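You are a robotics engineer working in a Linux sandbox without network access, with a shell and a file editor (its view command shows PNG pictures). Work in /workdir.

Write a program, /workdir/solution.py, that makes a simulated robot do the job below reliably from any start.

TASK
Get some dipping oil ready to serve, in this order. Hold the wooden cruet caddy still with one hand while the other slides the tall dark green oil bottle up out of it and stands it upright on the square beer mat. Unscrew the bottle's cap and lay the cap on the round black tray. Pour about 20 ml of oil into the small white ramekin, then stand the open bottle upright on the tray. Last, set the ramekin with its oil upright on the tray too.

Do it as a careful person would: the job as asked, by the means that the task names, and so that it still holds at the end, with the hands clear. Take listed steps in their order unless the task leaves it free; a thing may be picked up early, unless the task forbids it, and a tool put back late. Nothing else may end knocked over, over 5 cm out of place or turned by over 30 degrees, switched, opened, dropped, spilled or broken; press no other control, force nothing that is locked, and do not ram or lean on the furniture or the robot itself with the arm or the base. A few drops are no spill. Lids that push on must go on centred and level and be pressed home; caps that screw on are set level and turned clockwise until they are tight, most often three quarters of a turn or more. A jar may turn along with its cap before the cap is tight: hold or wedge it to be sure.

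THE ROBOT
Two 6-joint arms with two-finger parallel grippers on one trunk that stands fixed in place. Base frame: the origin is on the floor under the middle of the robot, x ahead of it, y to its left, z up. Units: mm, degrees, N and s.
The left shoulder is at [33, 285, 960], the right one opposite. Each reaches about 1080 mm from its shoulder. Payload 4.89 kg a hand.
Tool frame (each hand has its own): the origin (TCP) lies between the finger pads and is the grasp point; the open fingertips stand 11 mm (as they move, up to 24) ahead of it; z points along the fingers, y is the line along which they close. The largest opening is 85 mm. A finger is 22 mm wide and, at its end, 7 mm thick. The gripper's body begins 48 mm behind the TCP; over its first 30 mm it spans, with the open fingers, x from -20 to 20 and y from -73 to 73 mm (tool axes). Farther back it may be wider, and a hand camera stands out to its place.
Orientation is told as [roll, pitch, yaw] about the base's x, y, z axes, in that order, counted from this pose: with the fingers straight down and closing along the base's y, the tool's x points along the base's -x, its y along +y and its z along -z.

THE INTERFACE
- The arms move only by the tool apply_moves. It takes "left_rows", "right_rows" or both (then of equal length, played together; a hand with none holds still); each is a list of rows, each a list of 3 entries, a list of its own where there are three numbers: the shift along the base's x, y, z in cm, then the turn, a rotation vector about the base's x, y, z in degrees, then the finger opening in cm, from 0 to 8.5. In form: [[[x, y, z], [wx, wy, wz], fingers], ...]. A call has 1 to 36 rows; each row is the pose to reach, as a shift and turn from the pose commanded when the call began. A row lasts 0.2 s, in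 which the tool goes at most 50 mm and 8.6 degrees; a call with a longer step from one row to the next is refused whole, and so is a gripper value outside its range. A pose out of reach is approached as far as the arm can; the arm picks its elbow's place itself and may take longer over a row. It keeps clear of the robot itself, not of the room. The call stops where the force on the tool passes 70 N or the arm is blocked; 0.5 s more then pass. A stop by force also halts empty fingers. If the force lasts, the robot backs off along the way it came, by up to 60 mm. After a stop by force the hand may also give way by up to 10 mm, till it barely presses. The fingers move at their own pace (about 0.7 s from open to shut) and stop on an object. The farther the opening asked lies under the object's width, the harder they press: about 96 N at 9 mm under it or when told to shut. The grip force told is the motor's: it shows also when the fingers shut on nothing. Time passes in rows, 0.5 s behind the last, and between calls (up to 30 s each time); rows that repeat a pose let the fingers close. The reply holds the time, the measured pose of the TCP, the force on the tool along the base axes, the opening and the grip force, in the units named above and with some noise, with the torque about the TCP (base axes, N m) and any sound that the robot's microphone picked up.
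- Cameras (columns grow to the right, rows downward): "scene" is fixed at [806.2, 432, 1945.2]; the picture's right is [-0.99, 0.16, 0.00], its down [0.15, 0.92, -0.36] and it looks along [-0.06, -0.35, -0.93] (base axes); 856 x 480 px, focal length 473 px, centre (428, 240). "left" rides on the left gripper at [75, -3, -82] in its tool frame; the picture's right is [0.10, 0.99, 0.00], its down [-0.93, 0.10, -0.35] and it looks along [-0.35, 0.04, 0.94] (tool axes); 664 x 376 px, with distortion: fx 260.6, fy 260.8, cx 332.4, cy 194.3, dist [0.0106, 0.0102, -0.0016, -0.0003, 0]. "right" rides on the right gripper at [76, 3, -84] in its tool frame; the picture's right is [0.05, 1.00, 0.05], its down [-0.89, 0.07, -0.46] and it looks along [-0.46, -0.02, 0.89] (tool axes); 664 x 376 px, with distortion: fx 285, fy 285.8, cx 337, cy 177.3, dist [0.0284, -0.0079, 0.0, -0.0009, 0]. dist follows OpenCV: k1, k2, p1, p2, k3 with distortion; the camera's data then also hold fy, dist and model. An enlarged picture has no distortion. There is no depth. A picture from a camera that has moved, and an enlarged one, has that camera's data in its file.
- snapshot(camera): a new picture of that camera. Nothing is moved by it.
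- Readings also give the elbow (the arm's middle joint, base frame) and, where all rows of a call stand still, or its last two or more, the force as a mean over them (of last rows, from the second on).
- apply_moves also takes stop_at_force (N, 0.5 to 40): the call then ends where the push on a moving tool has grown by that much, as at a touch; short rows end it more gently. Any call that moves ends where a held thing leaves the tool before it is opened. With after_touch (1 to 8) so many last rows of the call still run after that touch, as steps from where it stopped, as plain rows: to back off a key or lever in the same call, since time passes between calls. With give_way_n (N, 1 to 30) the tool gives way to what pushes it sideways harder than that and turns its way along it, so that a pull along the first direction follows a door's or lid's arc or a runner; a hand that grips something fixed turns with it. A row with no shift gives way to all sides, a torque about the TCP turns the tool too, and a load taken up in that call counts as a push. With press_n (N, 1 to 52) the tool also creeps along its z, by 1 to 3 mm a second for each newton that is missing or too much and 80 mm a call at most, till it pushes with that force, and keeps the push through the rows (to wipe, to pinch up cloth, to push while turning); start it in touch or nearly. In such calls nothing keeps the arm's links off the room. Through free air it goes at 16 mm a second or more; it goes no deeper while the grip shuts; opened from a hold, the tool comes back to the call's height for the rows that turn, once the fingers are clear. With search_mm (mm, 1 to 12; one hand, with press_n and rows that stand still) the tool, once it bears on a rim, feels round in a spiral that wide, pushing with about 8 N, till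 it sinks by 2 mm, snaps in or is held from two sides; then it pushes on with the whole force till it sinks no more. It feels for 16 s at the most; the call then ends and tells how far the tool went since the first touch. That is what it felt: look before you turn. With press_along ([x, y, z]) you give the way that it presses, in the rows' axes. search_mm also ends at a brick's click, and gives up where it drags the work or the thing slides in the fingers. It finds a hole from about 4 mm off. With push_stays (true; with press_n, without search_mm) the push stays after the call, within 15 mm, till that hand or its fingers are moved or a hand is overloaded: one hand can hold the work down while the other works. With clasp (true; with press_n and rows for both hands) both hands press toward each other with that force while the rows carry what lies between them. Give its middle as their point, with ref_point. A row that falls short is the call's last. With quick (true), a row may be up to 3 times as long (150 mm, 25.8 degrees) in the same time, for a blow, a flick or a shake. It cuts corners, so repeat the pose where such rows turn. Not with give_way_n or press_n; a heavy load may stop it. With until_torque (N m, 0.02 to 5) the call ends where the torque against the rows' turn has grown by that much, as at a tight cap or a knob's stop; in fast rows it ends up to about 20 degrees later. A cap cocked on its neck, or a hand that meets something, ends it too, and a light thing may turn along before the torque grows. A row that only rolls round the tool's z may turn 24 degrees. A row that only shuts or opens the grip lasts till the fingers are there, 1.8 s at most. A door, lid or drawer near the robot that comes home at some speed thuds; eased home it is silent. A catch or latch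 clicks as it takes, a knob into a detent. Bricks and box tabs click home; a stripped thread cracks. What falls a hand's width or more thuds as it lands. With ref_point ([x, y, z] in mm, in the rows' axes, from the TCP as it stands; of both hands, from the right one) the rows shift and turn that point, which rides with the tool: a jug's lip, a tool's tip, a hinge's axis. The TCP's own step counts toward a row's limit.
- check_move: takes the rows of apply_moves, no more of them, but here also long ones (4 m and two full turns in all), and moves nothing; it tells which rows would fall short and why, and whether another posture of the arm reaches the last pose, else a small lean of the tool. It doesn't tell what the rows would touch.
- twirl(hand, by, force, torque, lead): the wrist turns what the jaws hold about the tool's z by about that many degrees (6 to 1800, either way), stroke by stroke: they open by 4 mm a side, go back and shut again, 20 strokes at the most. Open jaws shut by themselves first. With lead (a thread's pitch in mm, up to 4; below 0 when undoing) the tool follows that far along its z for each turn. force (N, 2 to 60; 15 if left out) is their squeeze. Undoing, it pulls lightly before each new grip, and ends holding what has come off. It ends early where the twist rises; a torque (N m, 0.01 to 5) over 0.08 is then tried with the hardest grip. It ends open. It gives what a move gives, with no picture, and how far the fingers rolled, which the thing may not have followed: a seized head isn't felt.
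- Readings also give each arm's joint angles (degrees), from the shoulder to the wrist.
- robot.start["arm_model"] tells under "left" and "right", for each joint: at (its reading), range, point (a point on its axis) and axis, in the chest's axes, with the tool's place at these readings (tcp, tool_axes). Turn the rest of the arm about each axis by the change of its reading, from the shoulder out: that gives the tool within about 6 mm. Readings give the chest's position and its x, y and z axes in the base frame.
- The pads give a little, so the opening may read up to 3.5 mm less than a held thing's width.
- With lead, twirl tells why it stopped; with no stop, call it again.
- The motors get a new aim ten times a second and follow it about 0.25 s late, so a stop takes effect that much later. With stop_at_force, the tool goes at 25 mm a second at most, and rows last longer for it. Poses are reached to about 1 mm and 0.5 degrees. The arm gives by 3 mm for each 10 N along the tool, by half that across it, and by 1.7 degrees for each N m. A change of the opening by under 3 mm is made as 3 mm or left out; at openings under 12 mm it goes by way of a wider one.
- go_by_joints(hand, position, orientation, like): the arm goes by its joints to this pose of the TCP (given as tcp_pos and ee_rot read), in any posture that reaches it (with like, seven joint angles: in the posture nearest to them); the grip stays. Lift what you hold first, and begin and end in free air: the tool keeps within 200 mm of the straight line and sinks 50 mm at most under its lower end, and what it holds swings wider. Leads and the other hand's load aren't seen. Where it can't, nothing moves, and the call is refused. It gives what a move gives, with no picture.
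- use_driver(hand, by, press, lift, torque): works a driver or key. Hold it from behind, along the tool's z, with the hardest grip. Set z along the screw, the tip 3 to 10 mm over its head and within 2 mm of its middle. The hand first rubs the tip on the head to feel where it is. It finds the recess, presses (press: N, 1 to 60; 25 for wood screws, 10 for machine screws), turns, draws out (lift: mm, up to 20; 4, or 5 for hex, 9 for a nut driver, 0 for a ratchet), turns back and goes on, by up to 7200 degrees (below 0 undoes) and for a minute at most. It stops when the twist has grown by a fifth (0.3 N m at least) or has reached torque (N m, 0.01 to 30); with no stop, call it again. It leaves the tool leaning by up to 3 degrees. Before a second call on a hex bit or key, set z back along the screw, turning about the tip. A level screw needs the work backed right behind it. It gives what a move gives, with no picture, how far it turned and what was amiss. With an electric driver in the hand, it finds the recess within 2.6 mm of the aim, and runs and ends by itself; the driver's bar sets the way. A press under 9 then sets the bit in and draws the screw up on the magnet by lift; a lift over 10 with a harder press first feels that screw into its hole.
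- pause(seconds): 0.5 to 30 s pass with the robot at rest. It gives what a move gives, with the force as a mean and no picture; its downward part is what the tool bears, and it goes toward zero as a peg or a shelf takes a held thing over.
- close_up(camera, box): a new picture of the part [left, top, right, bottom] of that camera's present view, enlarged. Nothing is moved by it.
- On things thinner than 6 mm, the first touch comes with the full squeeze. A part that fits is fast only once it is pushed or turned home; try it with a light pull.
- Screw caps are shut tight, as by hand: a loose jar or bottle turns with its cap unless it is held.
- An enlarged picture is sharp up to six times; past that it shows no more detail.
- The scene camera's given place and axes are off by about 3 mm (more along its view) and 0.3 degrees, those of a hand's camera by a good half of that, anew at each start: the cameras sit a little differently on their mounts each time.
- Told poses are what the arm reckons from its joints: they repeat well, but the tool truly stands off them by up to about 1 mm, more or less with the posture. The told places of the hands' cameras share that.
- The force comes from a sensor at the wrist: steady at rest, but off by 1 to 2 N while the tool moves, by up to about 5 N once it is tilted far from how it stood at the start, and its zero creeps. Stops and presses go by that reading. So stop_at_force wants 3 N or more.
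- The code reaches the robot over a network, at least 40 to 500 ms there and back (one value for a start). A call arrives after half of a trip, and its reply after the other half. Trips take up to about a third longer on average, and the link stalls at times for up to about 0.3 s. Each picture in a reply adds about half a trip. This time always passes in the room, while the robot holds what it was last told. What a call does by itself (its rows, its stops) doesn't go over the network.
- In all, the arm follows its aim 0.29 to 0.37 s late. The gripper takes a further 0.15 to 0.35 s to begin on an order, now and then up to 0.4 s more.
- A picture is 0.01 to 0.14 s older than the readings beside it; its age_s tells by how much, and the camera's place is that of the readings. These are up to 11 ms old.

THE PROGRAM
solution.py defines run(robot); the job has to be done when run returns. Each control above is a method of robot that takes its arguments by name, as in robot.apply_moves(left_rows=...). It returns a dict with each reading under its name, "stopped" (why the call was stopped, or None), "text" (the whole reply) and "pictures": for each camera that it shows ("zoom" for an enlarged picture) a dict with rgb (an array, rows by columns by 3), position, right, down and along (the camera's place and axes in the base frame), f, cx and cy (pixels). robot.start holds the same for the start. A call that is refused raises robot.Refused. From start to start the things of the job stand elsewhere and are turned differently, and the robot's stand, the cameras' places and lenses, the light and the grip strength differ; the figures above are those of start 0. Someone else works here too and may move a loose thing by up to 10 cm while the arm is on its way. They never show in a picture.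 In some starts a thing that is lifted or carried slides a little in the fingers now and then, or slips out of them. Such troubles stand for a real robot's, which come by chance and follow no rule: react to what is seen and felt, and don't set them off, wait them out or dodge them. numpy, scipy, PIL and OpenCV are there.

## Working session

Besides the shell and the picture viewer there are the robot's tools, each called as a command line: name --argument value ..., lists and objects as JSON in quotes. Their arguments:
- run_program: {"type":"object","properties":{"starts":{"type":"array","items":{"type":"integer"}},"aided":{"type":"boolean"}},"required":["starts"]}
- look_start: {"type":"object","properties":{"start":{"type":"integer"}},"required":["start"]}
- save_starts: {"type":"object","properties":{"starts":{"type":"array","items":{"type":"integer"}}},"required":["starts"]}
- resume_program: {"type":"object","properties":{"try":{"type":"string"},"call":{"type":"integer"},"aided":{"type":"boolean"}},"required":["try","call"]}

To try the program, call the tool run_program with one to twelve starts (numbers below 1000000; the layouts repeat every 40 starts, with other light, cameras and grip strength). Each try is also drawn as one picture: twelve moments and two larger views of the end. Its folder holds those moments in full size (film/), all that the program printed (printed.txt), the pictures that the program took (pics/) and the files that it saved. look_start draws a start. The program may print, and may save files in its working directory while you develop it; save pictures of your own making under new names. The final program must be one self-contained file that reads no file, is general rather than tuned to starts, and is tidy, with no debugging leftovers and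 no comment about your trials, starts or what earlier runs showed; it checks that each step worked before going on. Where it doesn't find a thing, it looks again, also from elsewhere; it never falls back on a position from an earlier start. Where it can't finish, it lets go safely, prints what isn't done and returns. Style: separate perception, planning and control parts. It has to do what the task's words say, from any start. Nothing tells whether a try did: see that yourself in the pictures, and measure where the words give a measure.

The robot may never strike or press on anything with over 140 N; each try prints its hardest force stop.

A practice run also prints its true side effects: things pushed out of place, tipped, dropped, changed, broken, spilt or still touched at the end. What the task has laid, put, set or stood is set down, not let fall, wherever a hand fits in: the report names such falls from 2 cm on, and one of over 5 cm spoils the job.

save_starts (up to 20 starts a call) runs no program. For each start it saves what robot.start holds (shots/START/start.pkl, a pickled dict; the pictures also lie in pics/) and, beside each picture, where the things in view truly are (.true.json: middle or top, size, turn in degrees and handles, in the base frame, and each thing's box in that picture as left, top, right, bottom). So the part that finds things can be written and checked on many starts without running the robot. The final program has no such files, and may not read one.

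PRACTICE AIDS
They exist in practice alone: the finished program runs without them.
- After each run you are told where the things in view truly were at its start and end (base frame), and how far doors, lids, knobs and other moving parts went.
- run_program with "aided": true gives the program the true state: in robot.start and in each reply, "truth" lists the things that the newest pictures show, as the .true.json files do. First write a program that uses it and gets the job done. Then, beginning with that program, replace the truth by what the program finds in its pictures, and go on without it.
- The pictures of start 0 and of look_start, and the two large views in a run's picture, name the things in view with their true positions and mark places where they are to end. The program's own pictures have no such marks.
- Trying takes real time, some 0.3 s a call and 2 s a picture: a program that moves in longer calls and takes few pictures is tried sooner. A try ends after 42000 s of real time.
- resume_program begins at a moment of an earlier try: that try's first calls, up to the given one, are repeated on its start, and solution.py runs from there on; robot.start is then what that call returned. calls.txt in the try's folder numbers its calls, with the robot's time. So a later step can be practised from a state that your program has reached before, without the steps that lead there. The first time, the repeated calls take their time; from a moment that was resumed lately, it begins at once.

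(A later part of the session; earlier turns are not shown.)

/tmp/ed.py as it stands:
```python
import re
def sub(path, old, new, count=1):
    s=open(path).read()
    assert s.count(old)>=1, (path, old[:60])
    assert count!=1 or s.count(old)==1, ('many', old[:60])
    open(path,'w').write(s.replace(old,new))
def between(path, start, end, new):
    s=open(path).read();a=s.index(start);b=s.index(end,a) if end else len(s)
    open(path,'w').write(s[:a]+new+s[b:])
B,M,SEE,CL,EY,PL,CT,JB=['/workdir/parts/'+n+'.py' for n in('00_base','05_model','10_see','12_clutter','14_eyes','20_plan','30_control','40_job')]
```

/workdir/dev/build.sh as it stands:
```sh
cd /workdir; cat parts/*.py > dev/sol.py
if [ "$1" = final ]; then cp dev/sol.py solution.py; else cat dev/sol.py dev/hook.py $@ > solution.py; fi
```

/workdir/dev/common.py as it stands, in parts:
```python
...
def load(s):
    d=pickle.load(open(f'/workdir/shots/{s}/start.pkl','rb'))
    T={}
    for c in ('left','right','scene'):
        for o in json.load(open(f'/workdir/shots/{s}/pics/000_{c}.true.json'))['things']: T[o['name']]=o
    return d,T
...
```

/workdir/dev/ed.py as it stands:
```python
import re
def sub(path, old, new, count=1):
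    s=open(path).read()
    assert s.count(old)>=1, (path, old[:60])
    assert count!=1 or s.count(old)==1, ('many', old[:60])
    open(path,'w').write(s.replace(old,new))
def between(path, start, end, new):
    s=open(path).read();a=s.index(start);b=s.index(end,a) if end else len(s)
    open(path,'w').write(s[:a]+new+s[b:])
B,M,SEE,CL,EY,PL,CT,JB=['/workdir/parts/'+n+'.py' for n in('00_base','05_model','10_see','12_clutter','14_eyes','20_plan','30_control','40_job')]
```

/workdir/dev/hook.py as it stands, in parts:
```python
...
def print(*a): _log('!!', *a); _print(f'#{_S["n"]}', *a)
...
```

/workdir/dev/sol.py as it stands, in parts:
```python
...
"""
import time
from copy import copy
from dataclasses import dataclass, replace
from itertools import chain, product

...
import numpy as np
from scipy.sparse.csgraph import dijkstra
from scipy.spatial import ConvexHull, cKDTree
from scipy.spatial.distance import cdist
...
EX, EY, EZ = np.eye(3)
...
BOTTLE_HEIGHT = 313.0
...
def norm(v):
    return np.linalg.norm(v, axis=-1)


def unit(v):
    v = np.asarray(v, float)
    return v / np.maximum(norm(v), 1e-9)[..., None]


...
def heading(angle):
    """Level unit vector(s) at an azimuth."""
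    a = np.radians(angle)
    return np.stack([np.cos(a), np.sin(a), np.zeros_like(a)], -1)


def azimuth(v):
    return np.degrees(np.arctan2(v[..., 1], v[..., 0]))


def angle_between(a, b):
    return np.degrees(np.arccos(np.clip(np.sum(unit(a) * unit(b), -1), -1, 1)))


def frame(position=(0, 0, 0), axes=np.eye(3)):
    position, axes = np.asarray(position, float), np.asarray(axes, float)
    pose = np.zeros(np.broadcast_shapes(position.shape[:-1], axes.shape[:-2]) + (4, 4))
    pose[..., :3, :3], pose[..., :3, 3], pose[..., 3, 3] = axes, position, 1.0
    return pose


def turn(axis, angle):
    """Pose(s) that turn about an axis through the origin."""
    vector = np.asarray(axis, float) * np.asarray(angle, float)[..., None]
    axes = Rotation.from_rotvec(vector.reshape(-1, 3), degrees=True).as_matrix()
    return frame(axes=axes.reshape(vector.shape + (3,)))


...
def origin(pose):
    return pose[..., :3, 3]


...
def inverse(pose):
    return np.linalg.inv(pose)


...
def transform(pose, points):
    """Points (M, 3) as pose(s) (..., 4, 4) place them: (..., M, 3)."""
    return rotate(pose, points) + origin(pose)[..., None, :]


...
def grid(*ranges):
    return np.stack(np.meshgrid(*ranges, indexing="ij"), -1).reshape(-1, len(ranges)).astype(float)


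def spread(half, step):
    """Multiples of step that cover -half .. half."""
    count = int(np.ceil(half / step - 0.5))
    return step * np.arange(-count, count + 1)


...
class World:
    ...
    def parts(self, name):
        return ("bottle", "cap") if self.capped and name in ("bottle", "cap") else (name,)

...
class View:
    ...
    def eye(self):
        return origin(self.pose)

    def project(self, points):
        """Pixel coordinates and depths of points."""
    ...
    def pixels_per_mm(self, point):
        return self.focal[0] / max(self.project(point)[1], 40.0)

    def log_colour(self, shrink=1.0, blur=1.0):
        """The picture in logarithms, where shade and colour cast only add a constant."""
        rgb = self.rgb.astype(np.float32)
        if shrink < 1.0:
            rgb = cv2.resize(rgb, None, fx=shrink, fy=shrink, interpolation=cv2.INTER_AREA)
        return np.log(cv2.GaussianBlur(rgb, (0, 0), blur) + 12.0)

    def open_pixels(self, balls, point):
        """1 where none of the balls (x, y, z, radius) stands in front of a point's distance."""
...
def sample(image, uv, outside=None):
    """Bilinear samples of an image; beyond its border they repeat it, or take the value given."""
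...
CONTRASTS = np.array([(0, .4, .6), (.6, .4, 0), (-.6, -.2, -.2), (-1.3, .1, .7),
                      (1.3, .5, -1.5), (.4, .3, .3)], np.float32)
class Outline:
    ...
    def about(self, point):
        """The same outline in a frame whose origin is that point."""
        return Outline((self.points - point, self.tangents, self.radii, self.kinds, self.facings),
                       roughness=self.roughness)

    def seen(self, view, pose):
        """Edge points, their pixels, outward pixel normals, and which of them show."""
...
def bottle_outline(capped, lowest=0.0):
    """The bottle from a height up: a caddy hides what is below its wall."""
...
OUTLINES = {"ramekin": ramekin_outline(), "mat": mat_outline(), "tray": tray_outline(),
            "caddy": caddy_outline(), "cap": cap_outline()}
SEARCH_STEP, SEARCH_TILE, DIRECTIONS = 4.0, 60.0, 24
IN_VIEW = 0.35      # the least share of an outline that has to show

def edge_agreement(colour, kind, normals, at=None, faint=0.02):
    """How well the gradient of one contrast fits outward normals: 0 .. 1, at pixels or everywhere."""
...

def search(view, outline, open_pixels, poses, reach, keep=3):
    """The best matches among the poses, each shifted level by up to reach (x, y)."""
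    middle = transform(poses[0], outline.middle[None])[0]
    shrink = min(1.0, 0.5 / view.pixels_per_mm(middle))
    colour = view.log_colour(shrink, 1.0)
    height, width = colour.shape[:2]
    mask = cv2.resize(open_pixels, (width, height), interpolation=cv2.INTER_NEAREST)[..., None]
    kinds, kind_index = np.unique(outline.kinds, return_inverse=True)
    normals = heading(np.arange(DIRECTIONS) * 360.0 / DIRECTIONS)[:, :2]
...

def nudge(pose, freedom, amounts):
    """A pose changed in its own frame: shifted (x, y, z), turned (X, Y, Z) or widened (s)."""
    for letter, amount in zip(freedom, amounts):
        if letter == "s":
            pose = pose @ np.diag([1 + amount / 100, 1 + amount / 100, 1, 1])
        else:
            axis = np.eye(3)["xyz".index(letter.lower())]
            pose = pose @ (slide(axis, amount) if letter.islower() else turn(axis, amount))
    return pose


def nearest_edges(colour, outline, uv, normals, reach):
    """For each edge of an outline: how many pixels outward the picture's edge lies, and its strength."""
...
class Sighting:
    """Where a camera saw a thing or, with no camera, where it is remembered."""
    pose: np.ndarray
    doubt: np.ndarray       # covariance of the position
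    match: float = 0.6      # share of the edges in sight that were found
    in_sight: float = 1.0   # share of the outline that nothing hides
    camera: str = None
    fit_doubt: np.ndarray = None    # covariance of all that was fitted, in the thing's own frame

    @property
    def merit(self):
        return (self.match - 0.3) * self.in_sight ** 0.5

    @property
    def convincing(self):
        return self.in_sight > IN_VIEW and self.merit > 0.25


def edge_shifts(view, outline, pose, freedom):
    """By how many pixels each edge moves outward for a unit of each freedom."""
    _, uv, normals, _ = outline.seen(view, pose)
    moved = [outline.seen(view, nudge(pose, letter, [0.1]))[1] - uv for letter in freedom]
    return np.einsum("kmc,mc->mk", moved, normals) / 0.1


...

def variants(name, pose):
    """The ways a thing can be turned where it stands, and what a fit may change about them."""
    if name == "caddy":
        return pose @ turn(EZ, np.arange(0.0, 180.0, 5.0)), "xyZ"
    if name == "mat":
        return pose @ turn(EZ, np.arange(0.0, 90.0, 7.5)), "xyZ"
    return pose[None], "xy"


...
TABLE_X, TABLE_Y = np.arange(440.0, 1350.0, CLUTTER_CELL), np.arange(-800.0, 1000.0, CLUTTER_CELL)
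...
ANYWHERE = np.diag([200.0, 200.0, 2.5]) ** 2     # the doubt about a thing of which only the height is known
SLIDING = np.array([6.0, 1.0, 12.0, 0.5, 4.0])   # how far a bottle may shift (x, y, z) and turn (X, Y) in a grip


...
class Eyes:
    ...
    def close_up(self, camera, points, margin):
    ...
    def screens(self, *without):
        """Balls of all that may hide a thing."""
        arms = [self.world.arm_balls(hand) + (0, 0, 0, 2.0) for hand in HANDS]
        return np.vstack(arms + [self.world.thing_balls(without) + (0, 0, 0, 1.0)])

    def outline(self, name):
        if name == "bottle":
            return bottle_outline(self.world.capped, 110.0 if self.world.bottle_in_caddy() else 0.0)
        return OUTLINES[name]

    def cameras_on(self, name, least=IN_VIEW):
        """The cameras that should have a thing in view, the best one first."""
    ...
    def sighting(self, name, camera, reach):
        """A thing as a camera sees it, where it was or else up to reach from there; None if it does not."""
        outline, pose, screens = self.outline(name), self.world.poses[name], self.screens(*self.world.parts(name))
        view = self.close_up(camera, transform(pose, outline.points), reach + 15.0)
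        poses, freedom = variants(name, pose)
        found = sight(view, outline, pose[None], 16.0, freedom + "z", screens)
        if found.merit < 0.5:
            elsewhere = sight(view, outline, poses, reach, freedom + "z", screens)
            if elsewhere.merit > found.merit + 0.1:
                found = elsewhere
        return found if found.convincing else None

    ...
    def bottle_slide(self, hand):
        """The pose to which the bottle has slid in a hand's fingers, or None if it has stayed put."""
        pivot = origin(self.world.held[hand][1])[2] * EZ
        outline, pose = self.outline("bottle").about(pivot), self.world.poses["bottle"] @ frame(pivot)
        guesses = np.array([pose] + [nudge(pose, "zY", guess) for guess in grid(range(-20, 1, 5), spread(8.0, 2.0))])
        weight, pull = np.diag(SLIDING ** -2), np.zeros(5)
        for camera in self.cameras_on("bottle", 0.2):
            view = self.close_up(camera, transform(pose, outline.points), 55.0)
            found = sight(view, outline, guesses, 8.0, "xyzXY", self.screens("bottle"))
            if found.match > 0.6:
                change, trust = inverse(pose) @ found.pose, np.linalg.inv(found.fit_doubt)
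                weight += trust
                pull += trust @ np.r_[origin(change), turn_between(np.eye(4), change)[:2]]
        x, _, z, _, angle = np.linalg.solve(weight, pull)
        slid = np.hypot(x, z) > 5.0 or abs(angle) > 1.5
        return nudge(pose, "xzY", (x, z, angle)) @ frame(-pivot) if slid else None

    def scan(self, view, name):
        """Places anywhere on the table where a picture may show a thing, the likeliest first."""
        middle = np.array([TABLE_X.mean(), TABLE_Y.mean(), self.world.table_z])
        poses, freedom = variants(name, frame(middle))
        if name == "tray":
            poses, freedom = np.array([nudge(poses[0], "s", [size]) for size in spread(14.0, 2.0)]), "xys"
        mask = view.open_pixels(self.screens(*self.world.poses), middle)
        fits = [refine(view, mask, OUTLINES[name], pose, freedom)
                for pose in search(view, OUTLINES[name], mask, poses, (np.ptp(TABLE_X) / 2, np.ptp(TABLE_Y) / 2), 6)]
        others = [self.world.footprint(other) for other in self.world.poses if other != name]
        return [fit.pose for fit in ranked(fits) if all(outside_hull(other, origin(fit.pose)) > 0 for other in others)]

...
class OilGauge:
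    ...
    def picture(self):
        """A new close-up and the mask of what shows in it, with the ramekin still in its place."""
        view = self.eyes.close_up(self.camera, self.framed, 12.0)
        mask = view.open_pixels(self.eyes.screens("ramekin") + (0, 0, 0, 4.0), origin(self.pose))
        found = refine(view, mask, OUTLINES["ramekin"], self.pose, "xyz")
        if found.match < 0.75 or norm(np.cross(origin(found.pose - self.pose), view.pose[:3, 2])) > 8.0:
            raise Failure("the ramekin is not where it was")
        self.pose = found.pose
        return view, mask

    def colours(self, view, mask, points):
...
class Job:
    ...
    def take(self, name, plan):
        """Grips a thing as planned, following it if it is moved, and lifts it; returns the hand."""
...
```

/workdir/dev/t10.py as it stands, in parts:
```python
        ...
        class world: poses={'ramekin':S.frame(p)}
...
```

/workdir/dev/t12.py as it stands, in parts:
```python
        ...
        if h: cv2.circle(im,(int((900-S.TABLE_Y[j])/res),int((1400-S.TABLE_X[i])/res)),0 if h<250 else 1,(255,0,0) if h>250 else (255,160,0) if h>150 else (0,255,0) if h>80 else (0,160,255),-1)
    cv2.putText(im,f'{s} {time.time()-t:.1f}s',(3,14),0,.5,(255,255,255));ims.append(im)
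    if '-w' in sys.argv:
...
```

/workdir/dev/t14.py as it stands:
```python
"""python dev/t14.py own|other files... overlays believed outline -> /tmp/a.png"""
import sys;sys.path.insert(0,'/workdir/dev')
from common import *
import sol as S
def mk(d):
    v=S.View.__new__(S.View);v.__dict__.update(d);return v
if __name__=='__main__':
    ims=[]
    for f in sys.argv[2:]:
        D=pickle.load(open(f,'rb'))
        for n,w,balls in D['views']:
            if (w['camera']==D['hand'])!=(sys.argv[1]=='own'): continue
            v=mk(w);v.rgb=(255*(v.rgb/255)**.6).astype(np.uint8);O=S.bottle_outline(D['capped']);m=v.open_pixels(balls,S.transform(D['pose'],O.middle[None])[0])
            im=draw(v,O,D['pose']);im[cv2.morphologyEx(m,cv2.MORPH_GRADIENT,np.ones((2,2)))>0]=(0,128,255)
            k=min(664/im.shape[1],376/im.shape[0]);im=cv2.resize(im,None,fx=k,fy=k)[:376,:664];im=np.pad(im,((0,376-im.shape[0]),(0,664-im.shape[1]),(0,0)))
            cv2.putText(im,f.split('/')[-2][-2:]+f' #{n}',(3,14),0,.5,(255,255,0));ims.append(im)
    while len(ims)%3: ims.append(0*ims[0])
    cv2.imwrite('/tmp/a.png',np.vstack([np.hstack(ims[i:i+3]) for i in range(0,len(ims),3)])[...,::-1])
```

View /tmp/a.png

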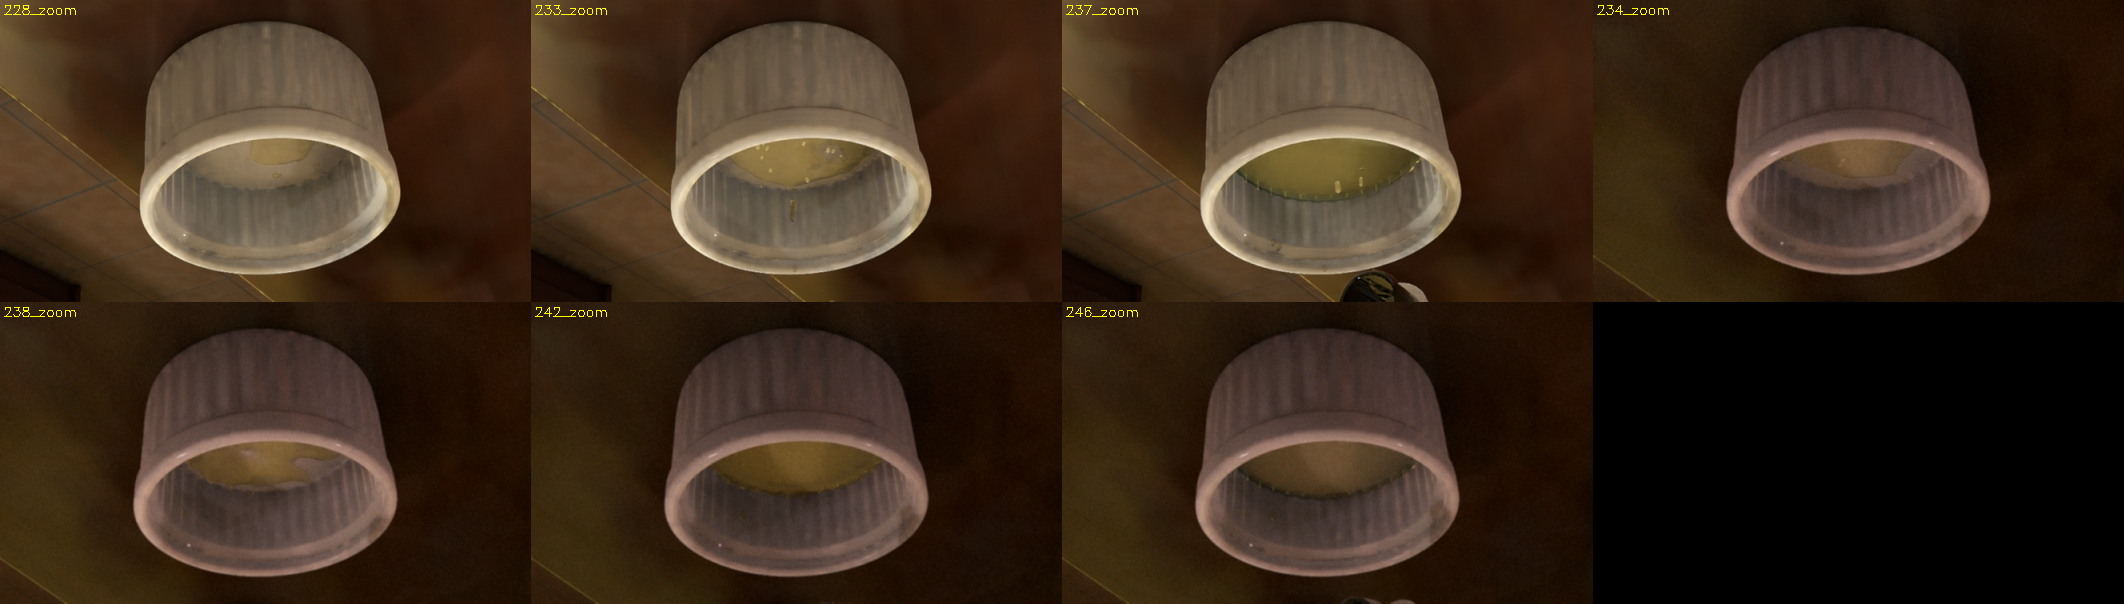

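```bash
cd /workdir && grep -E '^(199|203) ' runs/015_start76/log.txt | cut -c1-200; cat > /tmp/e2.py <<'EOF'
import sys;sys.path.insert(0,'/workdir/dev')
from ed import *
between(SEE,"def search(view, outline","def nudge(","")
between(SEE,"def edge_shifts(","def variants(",'''class Look:
    """An outline laid over a view near a pose; the balls may hide parts of it."""

    def __init__(self, view, outline, pose, balls):
        self.view, self.outline = view, outline
        middle = transform(pose, outline.middle[None])[0]
        self.scale, self.mask = view.pixels_per_mm(middle), view.open_pixels(balls, middle)
        self.colour = view.log_colour(blur=max(0.7, 0.4 * self.scale))
        self.camera_doubt = 1.5 + 0.003 * norm(middle - view.eye)
        self.shrink = min(1.0, 0.5 / self.scale)

    @cached_property
    def votes(self):
        """For each kind and direction of edge, a coarse map of where the view shows one; the last kind is blank."""
        colour = self.view.log_colour(self.shrink, 1.0)
        height, width = colour.shape[:2]
        mask = cv2.resize(self.mask, (width, height), interpolation=cv2.INTER_NEAREST)[..., None]
        normals = heading(np.arange(DIRECTIONS) * 360.0 / DIRECTIONS)[:, :2]
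        votes = np.zeros((len(CONTRASTS) + 1, DIRECTIONS, height + 2, width + 2), np.int8)
        for kind in np.unique(self.outline.kinds):
            votes[kind, :, 1:-1, 1:-1] = np.moveaxis((edge_agreement(colour, kind, normals) - 0.2) * 100 * mask, -1, 0)
        return votes

    def scores(self, poses, steps=np.zeros((1, 2))):
        """The votes for the outline at each of the poses, shifted by each of the level steps."""
        points, uv, normal, shows = self.outline.seen(self.view, poses)
        if np.mean(np.all((uv > 0) & (uv < self.view.size), -1)) < 0.15:
            return np.zeros((len(poses), len(steps)), np.int32)
        height, width = self.votes.shape[2:]
        drift = np.stack([self.view.project(points + axis)[0] - uv for axis in (EX, EY)], -1) * self.shrink
        pixel = np.float32((uv + 0.5) * self.shrink + 1.0)[..., None] + np.float32(drift) @ np.float32(steps.T)
        direction = np.round(azimuth(normal) * DIRECTIONS / 360.0).astype(int) % DIRECTIONS
        layer = np.where(shows, self.outline.kinds, len(CONTRASTS)) * DIRECTIONS + direction
        index = (np.int32(layer[..., None]) * height + np.int32(np.clip(pixel[..., 1, :], 0, height - 1))) * width
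        index += np.int32(np.clip(pixel[..., 0, :], 0, width - 1))
        return self.votes.take(index).sum(1, dtype=np.int32)

    def search(self, poses, reach, keep=3):
        """The best matches among the poses, each shifted level by up to reach (x, y)."""
        reach, matches, found = np.broadcast_to(reach, 2), [], []
        steps = grid(*[spread(min(half, SEARCH_TILE / 2), SEARCH_STEP) for half in reach])
        for tile in grid(spread(reach[0], SEARCH_TILE), spread(reach[1], SEARCH_TILE)):
            total = self.scores(frame((*tile, 0)) @ poses, steps)
            which, step = np.unravel_index(total.argmax(), total.shape)
            matches.append((total.max(), frame((*tile + steps[step], 0)) @ poses[which]))
        for score, pose in sorted(matches, key=lambda match: -match[0]):
            if score > 0 and len(found) < keep and all(norm(origin(pose - other)) > 15.0 for other in found):
                found.append(pose)
        return found

    def pulls(self, pose, freedom, reach, offset=0.0):
        """For each edge: how far the view's edge lies outward, its weight, and how far the freedoms move it.

        Two more freedoms follow those named: the offset of the whole outline to the right and down, in mm.
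        """
        _, uv, normals, shows = self.outline.seen(self.view, pose)
        moved = [self.outline.seen(self.view, nudge(pose, letter, [0.1]))[1] - uv for letter in freedom]
        uv = uv + offset * self.scale
        gap, strength = nearest_edges(self.colour, self.outline, uv, normals, max(reach * self.scale, 2.0))
        weight = shows * (sample(self.mask, uv, 0) > 0.99) * np.minimum(strength / 0.03, 1.0)
        return gap / self.scale, weight, np.c_[np.einsum("kmc,mc->mk", moved, normals) / (0.1 * self.scale), normals]

    def tally(self, pose, offset=0.0):
        """Which edges face the camera, which of these nothing hides, and which of those the view has."""
        _, uv, normals, shows = self.outline.seen(self.view, pose)
        uv = uv + offset * self.scale
        gap, strength = nearest_edges(self.colour, self.outline, uv, normals, max(3.0 * self.scale, 2.5))
        agreement = np.zeros(len(uv))
        for kind in np.unique(self.outline.kinds):
            own = self.outline.kinds == kind
            agreement[own] = edge_agreement(self.colour, kind, normals[own], (uv + gap[:, None] * normals)[own], 0.012)
        visible = shows & (sample(self.mask, uv, 0) > 0.99)
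        return shows, visible, visible & (strength > 0) & (np.abs(gap) < 0.5 + 1.2 * self.scale) & (agreement > 0.5)

    def refine(self, pose, freedom):
        """Pulls the outline onto the edges of the view."""
        for reach in PULL_REACHES:
            gap, weight, slope = self.pulls(pose, freedom, reach)
            pose = nudge(pose, freedom, robust_step(gap, weight, slope[:, :-2], reach, np.full(len(freedom), 0.01)))
        shows, visible, found = self.tally(pose)
        slope = self.pulls(pose, "xyz" + freedom.strip("xyz"), 0.0)[2][found, :-2]
        slope /= (self.outline.roughness + 0.1 / self.scale) * max(shows.sum(), 1) ** 0.5
        doubt = np.linalg.inv(slope.T @ slope + 1e-4 * np.eye(slope.shape[1]))[:3, :3]
        doubt = pose[:3, :3] @ doubt @ pose[:3, :3].T + self.camera_doubt ** 2 * np.eye(3)
        return Sighting(pose, doubt, found.sum() / max(visible.sum(), 1), visible.sum() / max(shows.sum(), 1),
                        self.view.camera)

    def sight(self, poses, reach, freedom):
        """The best fit of the outline at the first of the poses or near any."""
        return max((self.refine(pose, freedom) for pose in (poses[0], *self.search(poses, reach))),
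                   key=lambda fit: fit.merit)


def robust_step(gap, weight, slope, reach, stiffness, so_far=0.0):
    """The change that best closes most of the gaps, against springs that pull all changes back to nothing."""
    change = np.zeros(len(stiffness))
    for _ in range(6):
        trusted = slope.T * weight / (1 + ((gap - slope @ change) / (0.35 * reach)) ** 2) ** 2
        change = np.linalg.solve(trusted @ slope + np.diag(stiffness), trusted @ gap - stiffness * so_far)
    return change


def fit_slide(looks, pose):
    """How a thing has slid (x, z, Y) between fingers that close along its y, and the share of edges that say so."""
    guesses = grid(spread(12.0, 4.0), np.arange(-48.0, 13.0, 4.0), spread(14.0, 1.2))
    poses = pose @ frame(guesses[:, :2] @ (EX, EZ)) @ turn(EY, guesses[:, 2])
    scores = sum(look.scores(poses)[:, 0] for look in looks) / 100 - 0.3 * norm(guesses / SLIDING) ** 2
    stiffness = (2.0 / np.r_[SLIDING, np.repeat([look.camera_doubt for look in looks], 2)]) ** 2
    fits, guess = [], np.zeros(3)
    for _ in range(5):
        amounts = np.r_[guess, np.zeros(2 * len(looks))]
        offsets = amounts[3:].reshape(-1, 2)
        for reach in PULL_REACHES:
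            slid = nudge(pose, "xzY", amounts)
            gaps, weights, slopes = zip(*[look.pulls(slid, "xzY", reach, at) for look, at in zip(looks, offsets)])
            slope = np.c_[np.vstack(slopes)[:, :3], block_diag(*[part[:, 3:] for part in slopes])]
            amounts += robust_step(np.concatenate(gaps), np.concatenate(weights), slope, reach, stiffness, amounts)
        _, visible, found = sum(np.sum(look.tally(nudge(pose, "xzY", amounts), at), 1) for look, at in zip(looks, offsets))
        fits.append((found - 0.15 * stiffness @ amounts ** 2, amounts[:3], found / max(visible, 1)))
        scores[norm((guesses - guess) / SLIDING) < 0.9] = -np.inf
        guess = guesses[scores.argmax()]
    return max(fits, key=lambda fit: fit[0])[1:]


''')
sub(SEE,"    fit_doubt: np.ndarray = None    # covariance of all that was fitted, in the thing's own frame\n","")
sub(SEE,"IN_VIEW = 0.35 ","PULL_REACHES = (7.0, 5.0, 4.0, 3.0, 2.0, 2.0)\nSLIDING = np.array([5.0, 18.0, 5.0])    # how far a thing may well shift (x, z) and turn (Y) between the fingers\nIN_VIEW = 0.35 ")
sub(EY,"SLIDING = np.array([6.0, 1.0, 12.0, 0.5, 4.0])   # how far a bottle may shift (x, y, z) and turn (X, Y) in a grip\n","")
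sub(B,"from itertools","from functools import cached_property\nfrom itertools")
sub(B,"from scipy.sparse.csgraph import dijkstra\n","from scipy.linalg import block_diag\n")
sub(B,"import time\n","")
between(EY,"        outline, pose, screens = self.outline(name), self.world.poses[name]","            if elsewhere.merit",'''        pose = self.world.poses[name]
        look = self.look(camera, name, self.outline(name), pose, reach + 15.0)
        poses, freedom = variants(name, pose)
        found = look.sight(pose[None], 16.0, freedom + "z")
        if found.merit < 0.5:
            elsewhere = look.sight(poses, reach, freedom + "z")
''')
sub(EY,"    def outline(self, name):",'''    def look(self, camera, name, outline, pose, margin):
        view = self.close_up(camera, transform(pose, outline.points), margin)
        return Look(view, outline, pose, self.screens(*self.world.parts(name)))

    def outline(self, name):''')
between(EY,"        guesses = np.array([pose] + [nudge","    def scan(",'''        looks = [self.look(camera, "bottle", outline, pose, 50.0) for camera in self.cameras_on("bottle", 0.15)]
        amounts, match = fit_slide(looks, pose) if looks else (np.zeros(3), 0.0)
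        slid, ends = nudge(pose, "xzY", amounts), np.array([0 * EZ, BOTTLE_HEIGHT * EZ]) - pivot
        if match > 0.55 and norm(transform(slid, ends) - transform(pose, ends)).max() > 7.0:
            return slid @ frame(-pivot)
        return None

''')
between(EY,"        mask = view.open_pixels(self.screens(*self.world.poses), middle)","        others = [",'''        outline, screens = OUTLINES[name], self.screens(*self.world.poses)
        places = Look(view, outline, poses[0], screens).search(poses, (np.ptp(TABLE_X) / 2, np.ptp(TABLE_Y) / 2), 6)
        fits = [Look(view, outline, pose, screens).refine(pose, freedom) for pose in places]
''')
sub(EY,'''        mask = view.open_pixels(self.eyes.screens("ramekin") + (0, 0, 0, 4.0), origin(self.pose))
        found = refine(view, mask, OUTLINES["ramekin"], self.pose, "xyz")
''','''        look = Look(view, OUTLINES["ramekin"], self.pose, self.eyes.screens("ramekin") + (0, 0, 0, 4.0))
        found = look.refine(self.pose, "xyz")
''')
sub(EY,"        return view, mask\n","        return view, look.mask\n")
EOF
python /tmp/e2.py && sh dev/build.sh && cat > dev/t15.py <<'EOF'
"""offline check of fit_slide against truth: python dev/t15.py files"""
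import sys,time;sys.path.insert(0,'/workdir/dev')
from t14 import *
np.set_printoptions(linewidth=250,precision=1,suppress=True,sign=' ',floatmode='fixed');E=[];v='-q' not in sys.argv
for f in [a for a in sys.argv[1:] if a[0]!='-']:
    D=pickle.load(open(f,'rb'));h=S.origin(D['grip'])[2];P=D['pose']@S.frame(h*S.EZ);O=S.bottle_outline(D['capped'],D.get('lowest',0)).about(h*S.EZ)
    t=time.time();L=[S.Look(mk(w),O,P,b) for n,w,b in D['views'] if '-own' not in sys.argv or w['camera']==D['hand']]
    if not L: continue
    a,m=S.fit_slide(L,P);Q=S.nudge(P,'xzY',a)@S.frame(-h*S.EZ)
    c=lambda Q:S.transform(S.inverse(Q),np.array([D['truth']['centre']]))[0]-(0,0,156.5)
    tl=lambda Q:S.angle_between(Q[:3,2],S.EZ)-D['truth']['tilt']
    if D['capped'] and D['lid']:
        d=np.subtract(D['lid']['centre'],D['truth']['centre'])
        if abs(S.norm(d)-148.5)<3 and abs(S.angle_between(d,S.EZ)-D['truth']['tilt'])<1.2: tl=lambda Q:np.degrees(np.arcsin(S.unit(d)@Q[:3,0]))
    ends=np.array([[0,0,0],[0,0,313.]]);mv=S.norm(S.transform(Q,ends)-S.transform(D['pose'],ends)).max()
    E.append([*c(Q)[::2],tl(Q),m])
    if v or S.norm(c(Q))>6 or abs(tl(Q))>2 or m<.6: print(f[-15:-4],len(L),f'{time.time()-t:.1f}s',a,f'm{m:.2f} mv{mv:4.1f} err before',c(D['pose'])[::2],f'{tl(D["pose"]):4.1f} after',c(Q)[::2],f'{tl(Q):4.1f}')
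print('rms',np.sqrt(np.mean(np.square(E),0))[:3],'match %.3f'%np.mean(E,0)[3])
EOF
OMP_NUM_THREADS=1 python dev/t15.py runs/015_start*/slide*.pkl
```

```text
199 295.6 r dose 19 [ 624.9 -128.5  826.4] F [-1.1 -0.6 -5.5] M [0.03, -0.11, 0.06] w 52.1   bottle off [ 0.7 -0.8 -0.6] tilt 84.8/85
203 300.6 r dose 19 [ 625.  -128.8  825.1] F [-1.6 -0.9 -4.7] M [0.08, -0.14, 0.13] w 52.1   bottle off [-1.8 -0.1 -1.8] tilt 84.9/87
54/slide033 2 0.4s [  2.7 -46.1  -2.1] m0.69 mv47.4 err before [  5.6 -41.8] -3.2 after [-0.2  4.3] -1.1
54/slide039 2 0.4s [  2.5   0.6 -11.3] m0.38 mv50.3 err before [ 27.2 -34.7] -12.4 after [  0.5 -37.8] -1.1
73/slide044 2 0.3s [ 0.2 -2.9  3.5] m0.80 mv14.8 err before [-6.8 -4.0]  4.1 after [-1.7 -1.3]  0.6
73/slide049 2 0.4s [-5.2 -3.2 -0.7] m0.95 mv 6.8 err before [-9.4 -4.6] -0.1 after [-5.3 -1.3]  0.5
73/slide083 2 0.4s [-1.3 -0.4  0.6] m0.92 mv 2.6 err before [-6.2 -2.4]  0.0 after [-5.2 -2.1] -0.6
73/slide086 2 0.4s [-2.4 -4.7  2.4] m0.85 mv 8.6 err before [-0.1 -5.9]  1.9 after [ 0.6 -1.2] -0.5
73/slide089 2 0.4s [-1.5 -2.6 -0.8] m0.82 mv 5.0 err before [-0.4 -3.0] -0.6 after [ 1.6 -0.5]  0.2
73/slide120 2 0.3s [-1.9 -3.5 -0.4] m0.78 mv 4.7 err before [-0.6 -2.9]  0.2 after [ 1.5  0.6]  0.0
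73/slide124 2 0.3s [ -1.5 -20.7  -0.1] m0.69 mv20.7 err before [-0.1 -3.2] -0.0 after [  1.4  17.5] -0.0
73/slide137 2 0.3s [-1.9 -7.1 -0.6] m0.68 mv 8.1 err before [-0.7 -2.7] -0.2 after [ 1.7  4.4] -0.4
73/slide142 2 0.3s [-2.1  0.1 -0.2] m0.79 mv 2.8 err before [-0.3  4.1] -0.2 after [ 1.9  4.0] -0.3
73/slide155 2 0.3s [-1.0  3.3  0.5] m0.59 mv 3.9 err before [-0.3  4.3]  0.3 after [ 0.4  1.0]  0.5
73/slide159 2 0.3s [-0.8  6.3  1.5] m0.59 mv 7.5 err before [ 0.8  4.6]  0.2 after [ 0.8 -1.7]  0.9
73/slide163 2 0.3s [-0.7  2.5  0.7] m0.66 mv 3.3 err before [ 1.1  4.8] -0.6 after [ 1.4  2.3] -0.3
73/slide167 2 0.3s [-1.0  1.6  0.3] m0.69 mv 2.3 err before [ 0.3  4.1]  0.3 after [ 1.2  2.5]  0.4
73/slide171 2 0.3s [-1.0 -4.3  0.7] m0.68 mv 5.0 err before [-0.1  4.0] -0.5 after [ 0.4  8.3] -0.1
73/slide175 2 0.3s [ -1.7 -14.3   0.6] m0.67 mv14.6 err before [ 0.6  4.7]  0.3 after [  1.8  19.0]  0.6
73/slide179 2 0.3s [-1.0  0.9  0.1] m0.67 mv 1.5 err before [ 0.5  4.9]  0.1 after [ 1.4  4.0]  0.2
73/slide183 2 0.3s [-1.1  1.3  0.1] m0.68 mv 1.8 err before [ 0.3  4.7] -0.3 after [ 1.3  3.4] -0.3
73/slide187 2 0.3s [-1.1  1.5  0.2] m0.76 mv 2.1 err before [ 0.0  4.1]  0.0 after [ 1.0  2.6]  0.1
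73/slide191 2 0.3s [ -1.4 -10.2   0.3] m0.74 mv10.4 err before [ 0.4  4.0] -0.1 after [  1.6  14.2]  0.1
73/slide195 2 0.3s [-1.1  1.8  0.2] m0.71 mv 2.3 err before [ 0.4  4.1]  0.3 after [ 1.4  2.4]  0.4
73/slide199 2 0.3s [ -1.0 -11.3   0.4] m0.72 mv11.5 err before [ 0.2  4.3]  0.2 after [  0.9  15.6]  0.5
73/slide203 2 0.3s [-1.1  1.9  0.1] m0.78 mv 2.3 err before [-0.0  4.5]  0.3 after [ 1.0  2.7]  0.3
73/slide207 2 0.3s [ 0.6  1.7  0.2] m0.77 mv 2.1 err before [ 2.1  5.0] -0.2 after [ 1.4  3.3] -0.1
73/slide215 2 0.3s [ 0.7 -5.1 -1.3] m0.79 mv 6.3 err before [ 1.9 -5.3] -1.7 after [ 1.8 -0.3] -0.8
73/slide218 2 0.3s [-1.3 -4.2 -0.1] m0.81 mv 4.4 err before [-1.0 -4.3] -0.8 after [ 0.3 -0.1] -0.8
76/slide033 2 0.4s [-2.3  1.0 -0.3] m0.91 mv 2.8 err before [ 0.6  2.7] -0.1 after [ 2.5  1.7]  0.1
76/slide037 2 0.4s [-1.2 -0.0  0.2] m0.95 mv 2.0 err before [-1.3  2.3]  0.4 after [ 0.1  2.3]  0.2
76/slide057 2 0.4s [-1.0  1.9 -0.3] m0.90 mv 2.3 err before [-0.8  2.6] -0.2 after [-0.3  0.6]  0.1
76/slide060 2 0.4s [-1.4  2.7 -0.0] m0.79 mv 3.0 err before [-1.5  2.4] -0.3 after [-0.1 -0.3] -0.2
76/slide063 2 0.4s [-1.0  6.8  0.2] m0.85 mv 7.1 err before [-0.2 10.0]  0.1 after [ 1.1  3.2] -0.1
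76/slide075 2 0.4s [-0.1  3.1  0.1] m0.80 mv 3.1 err before [ 0.7  2.7]  0.2 after [ 0.8 -0.5]  0.2
76/slide078 2 0.4s [ 0.1  2.8 -0.1] m0.95 mv 2.8 err before [ 0.2  3.1]  0.0 after [ 0.1  0.3]  0.1
76/slide109 2 0.3s [-0.2  3.1  0.1] m0.85 mv 3.2 err before [-0.4  3.0] -0.0 after [-0.3 -0.1]  0.1
76/slide113 2 0.3s [ 0.4  3.3  0.4] m0.81 mv 3.7 err before [ 0.5  2.3]  0.2 after [-0.2 -1.0]  0.5
76/slide126 2 0.3s [ 0.3  0.6 -0.9] m0.67 mv 2.6 err before [ 0.3  3.1] -0.2 after [ 0.6  2.5] -0.9
76/slide130 2 0.3s [-0.1  3.5  0.4] m0.68 mv 3.7 err before [-0.2  2.8]  0.1 after [-0.4 -0.6]  0.4
76/slide135 2 0.3s [-4.2  6.1  1.1] m0.65 mv 9.0 err before [-6.6  7.6] -0.1 after [-3.0  1.4]  0.7
76/slide148 2 0.3s [-6.1  6.1  0.4] m0.68 mv 9.2 err before [-6.7  7.5]  0.1 after [-0.8  1.4]  0.4
76/slide152 2 0.3s [-6.2  6.7  0.4] m0.64 mv 9.7 err before [-6.5  7.7] -0.5 after [-0.6  1.0] -0.2
76/slide156 2 0.3s [-5.5  5.9  0.4] m0.70 mv 8.8 err before [-7.0  7.4]  0.1 after [-1.8  1.5]  0.5
76/slide160 2 0.3s [-6.4  6.8  0.6] m0.73 mv10.2 err before [-7.0  7.1] -0.4 after [-0.9  0.3]  0.0
76/slide164 2 0.3s [-6.0  6.6  0.4] m0.68 mv 9.5 err before [-6.3  7.9] -0.5 after [-0.6  1.3] -0.1
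76/slide168 2 0.3s [-6.1  7.3  0.5] m0.71 mv10.3 err before [-6.4  7.7] -0.1 after [-0.6  0.4]  0.3
76/slide172 2 0.3s [-6.3  6.8  0.4] m0.69 mv 9.9 err before [-6.4  7.8] -0.3 after [-0.2  1.0]  0.0
76/slide176 2 0.3s [-6.3  7.2  0.4] m0.81 mv10.2 err before [-6.9  7.8] -0.3 after [-0.8  0.6]  0.1
76/slide181 2 0.3s [-0.9  1.5  0.2] m0.83 mv 1.9 err before [-1.1  1.5] -0.3 after [-0.3 -0.0] -0.2
76/slide185 2 0.3s [ 0.9  1.7  4.1] m0.76 mv14.6 err before [ 2.9  2.5] -3.8 after [-0.6  0.8] -0.4
76/slide190 2 0.3s [-0.7  1.5  0.5] m0.77 mv 2.2 err before [-0.7  0.4] -0.7 after [-0.3 -1.1] -0.3
76/slide194 2 0.3s [-0.8  1.6  0.4] m0.78 mv 2.2 err before [-0.6  0.3]  0.2 after [-0.1 -1.3]  0.5
76/slide198 2 0.3s [-0.8 -0.1 -0.2] m0.75 mv 1.4 err before [-0.5  1.3] -0.6 after [ 0.4  1.5] -0.8
76/slide202 2 0.3s [-0.7  1.2  0.3] m0.73 mv 1.7 err before [-0.7  0.6] -0.2 after [-0.2 -0.5]  0.1
76/slide210 2 0.3s [ 0.2  0.3  2.8] m0.95 mv 9.7 err before [ 1.0  0.6] -3.0 after [-1.1  0.3] -0.2
76/slide213 2 0.3s [-1.5 -5.3 -0.0] m0.95 mv 5.5 err before [-0.7 -5.2]  0.1 after [ 0.8  0.1]  0.1
76/slide226 2 0.3s [-1.8 -1.0  0.5] m0.94 mv 2.9 err before [-0.7  2.7]  0.1 after [ 0.7  3.7]  0.5
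76/slide229 2 0.3s [-3.3 -1.4 -0.6] m0.94 mv 5.6 err before [-0.8  2.3]  0.3 after [ 3.0  3.6]  0.5
rms [ 1.5  7.0  0.5] match 0.763
```

```bash
cd /workdir && ls . parts dev && wc -l parts/*.py
```

```text
.:
dev
parts
pics
runs
shots
solution.py
start0

dev:
build.sh
cache
common.py
dump.py
ed.py
explib.py
hook.py
mock.py
mockall.sh
mont.py
oil.py
picof.py
replay.py
slides.py
sol.py
t1.py
t10.py
t11.py
t12.py
t13.py
t14.py
t15.py
t2.py
t3.py
t4.py
t5.py
t6.py
t7.py
t8.py
t9.py
truemenu.py

parts:
00_base.py
05_model.py
10_see.py
12_clutter.py
14_eyes.py
20_plan.py
30_control.py
40_job.py
   173 parts/00_base.py
   202 parts/05_model.py
   364 parts/10_see.py
    58 parts/12_clutter.py
   246 parts/14_eyes.py
   547 parts/20_plan.py
   126 parts/30_control.py
   352 parts/40_job.py
  2068 total
```

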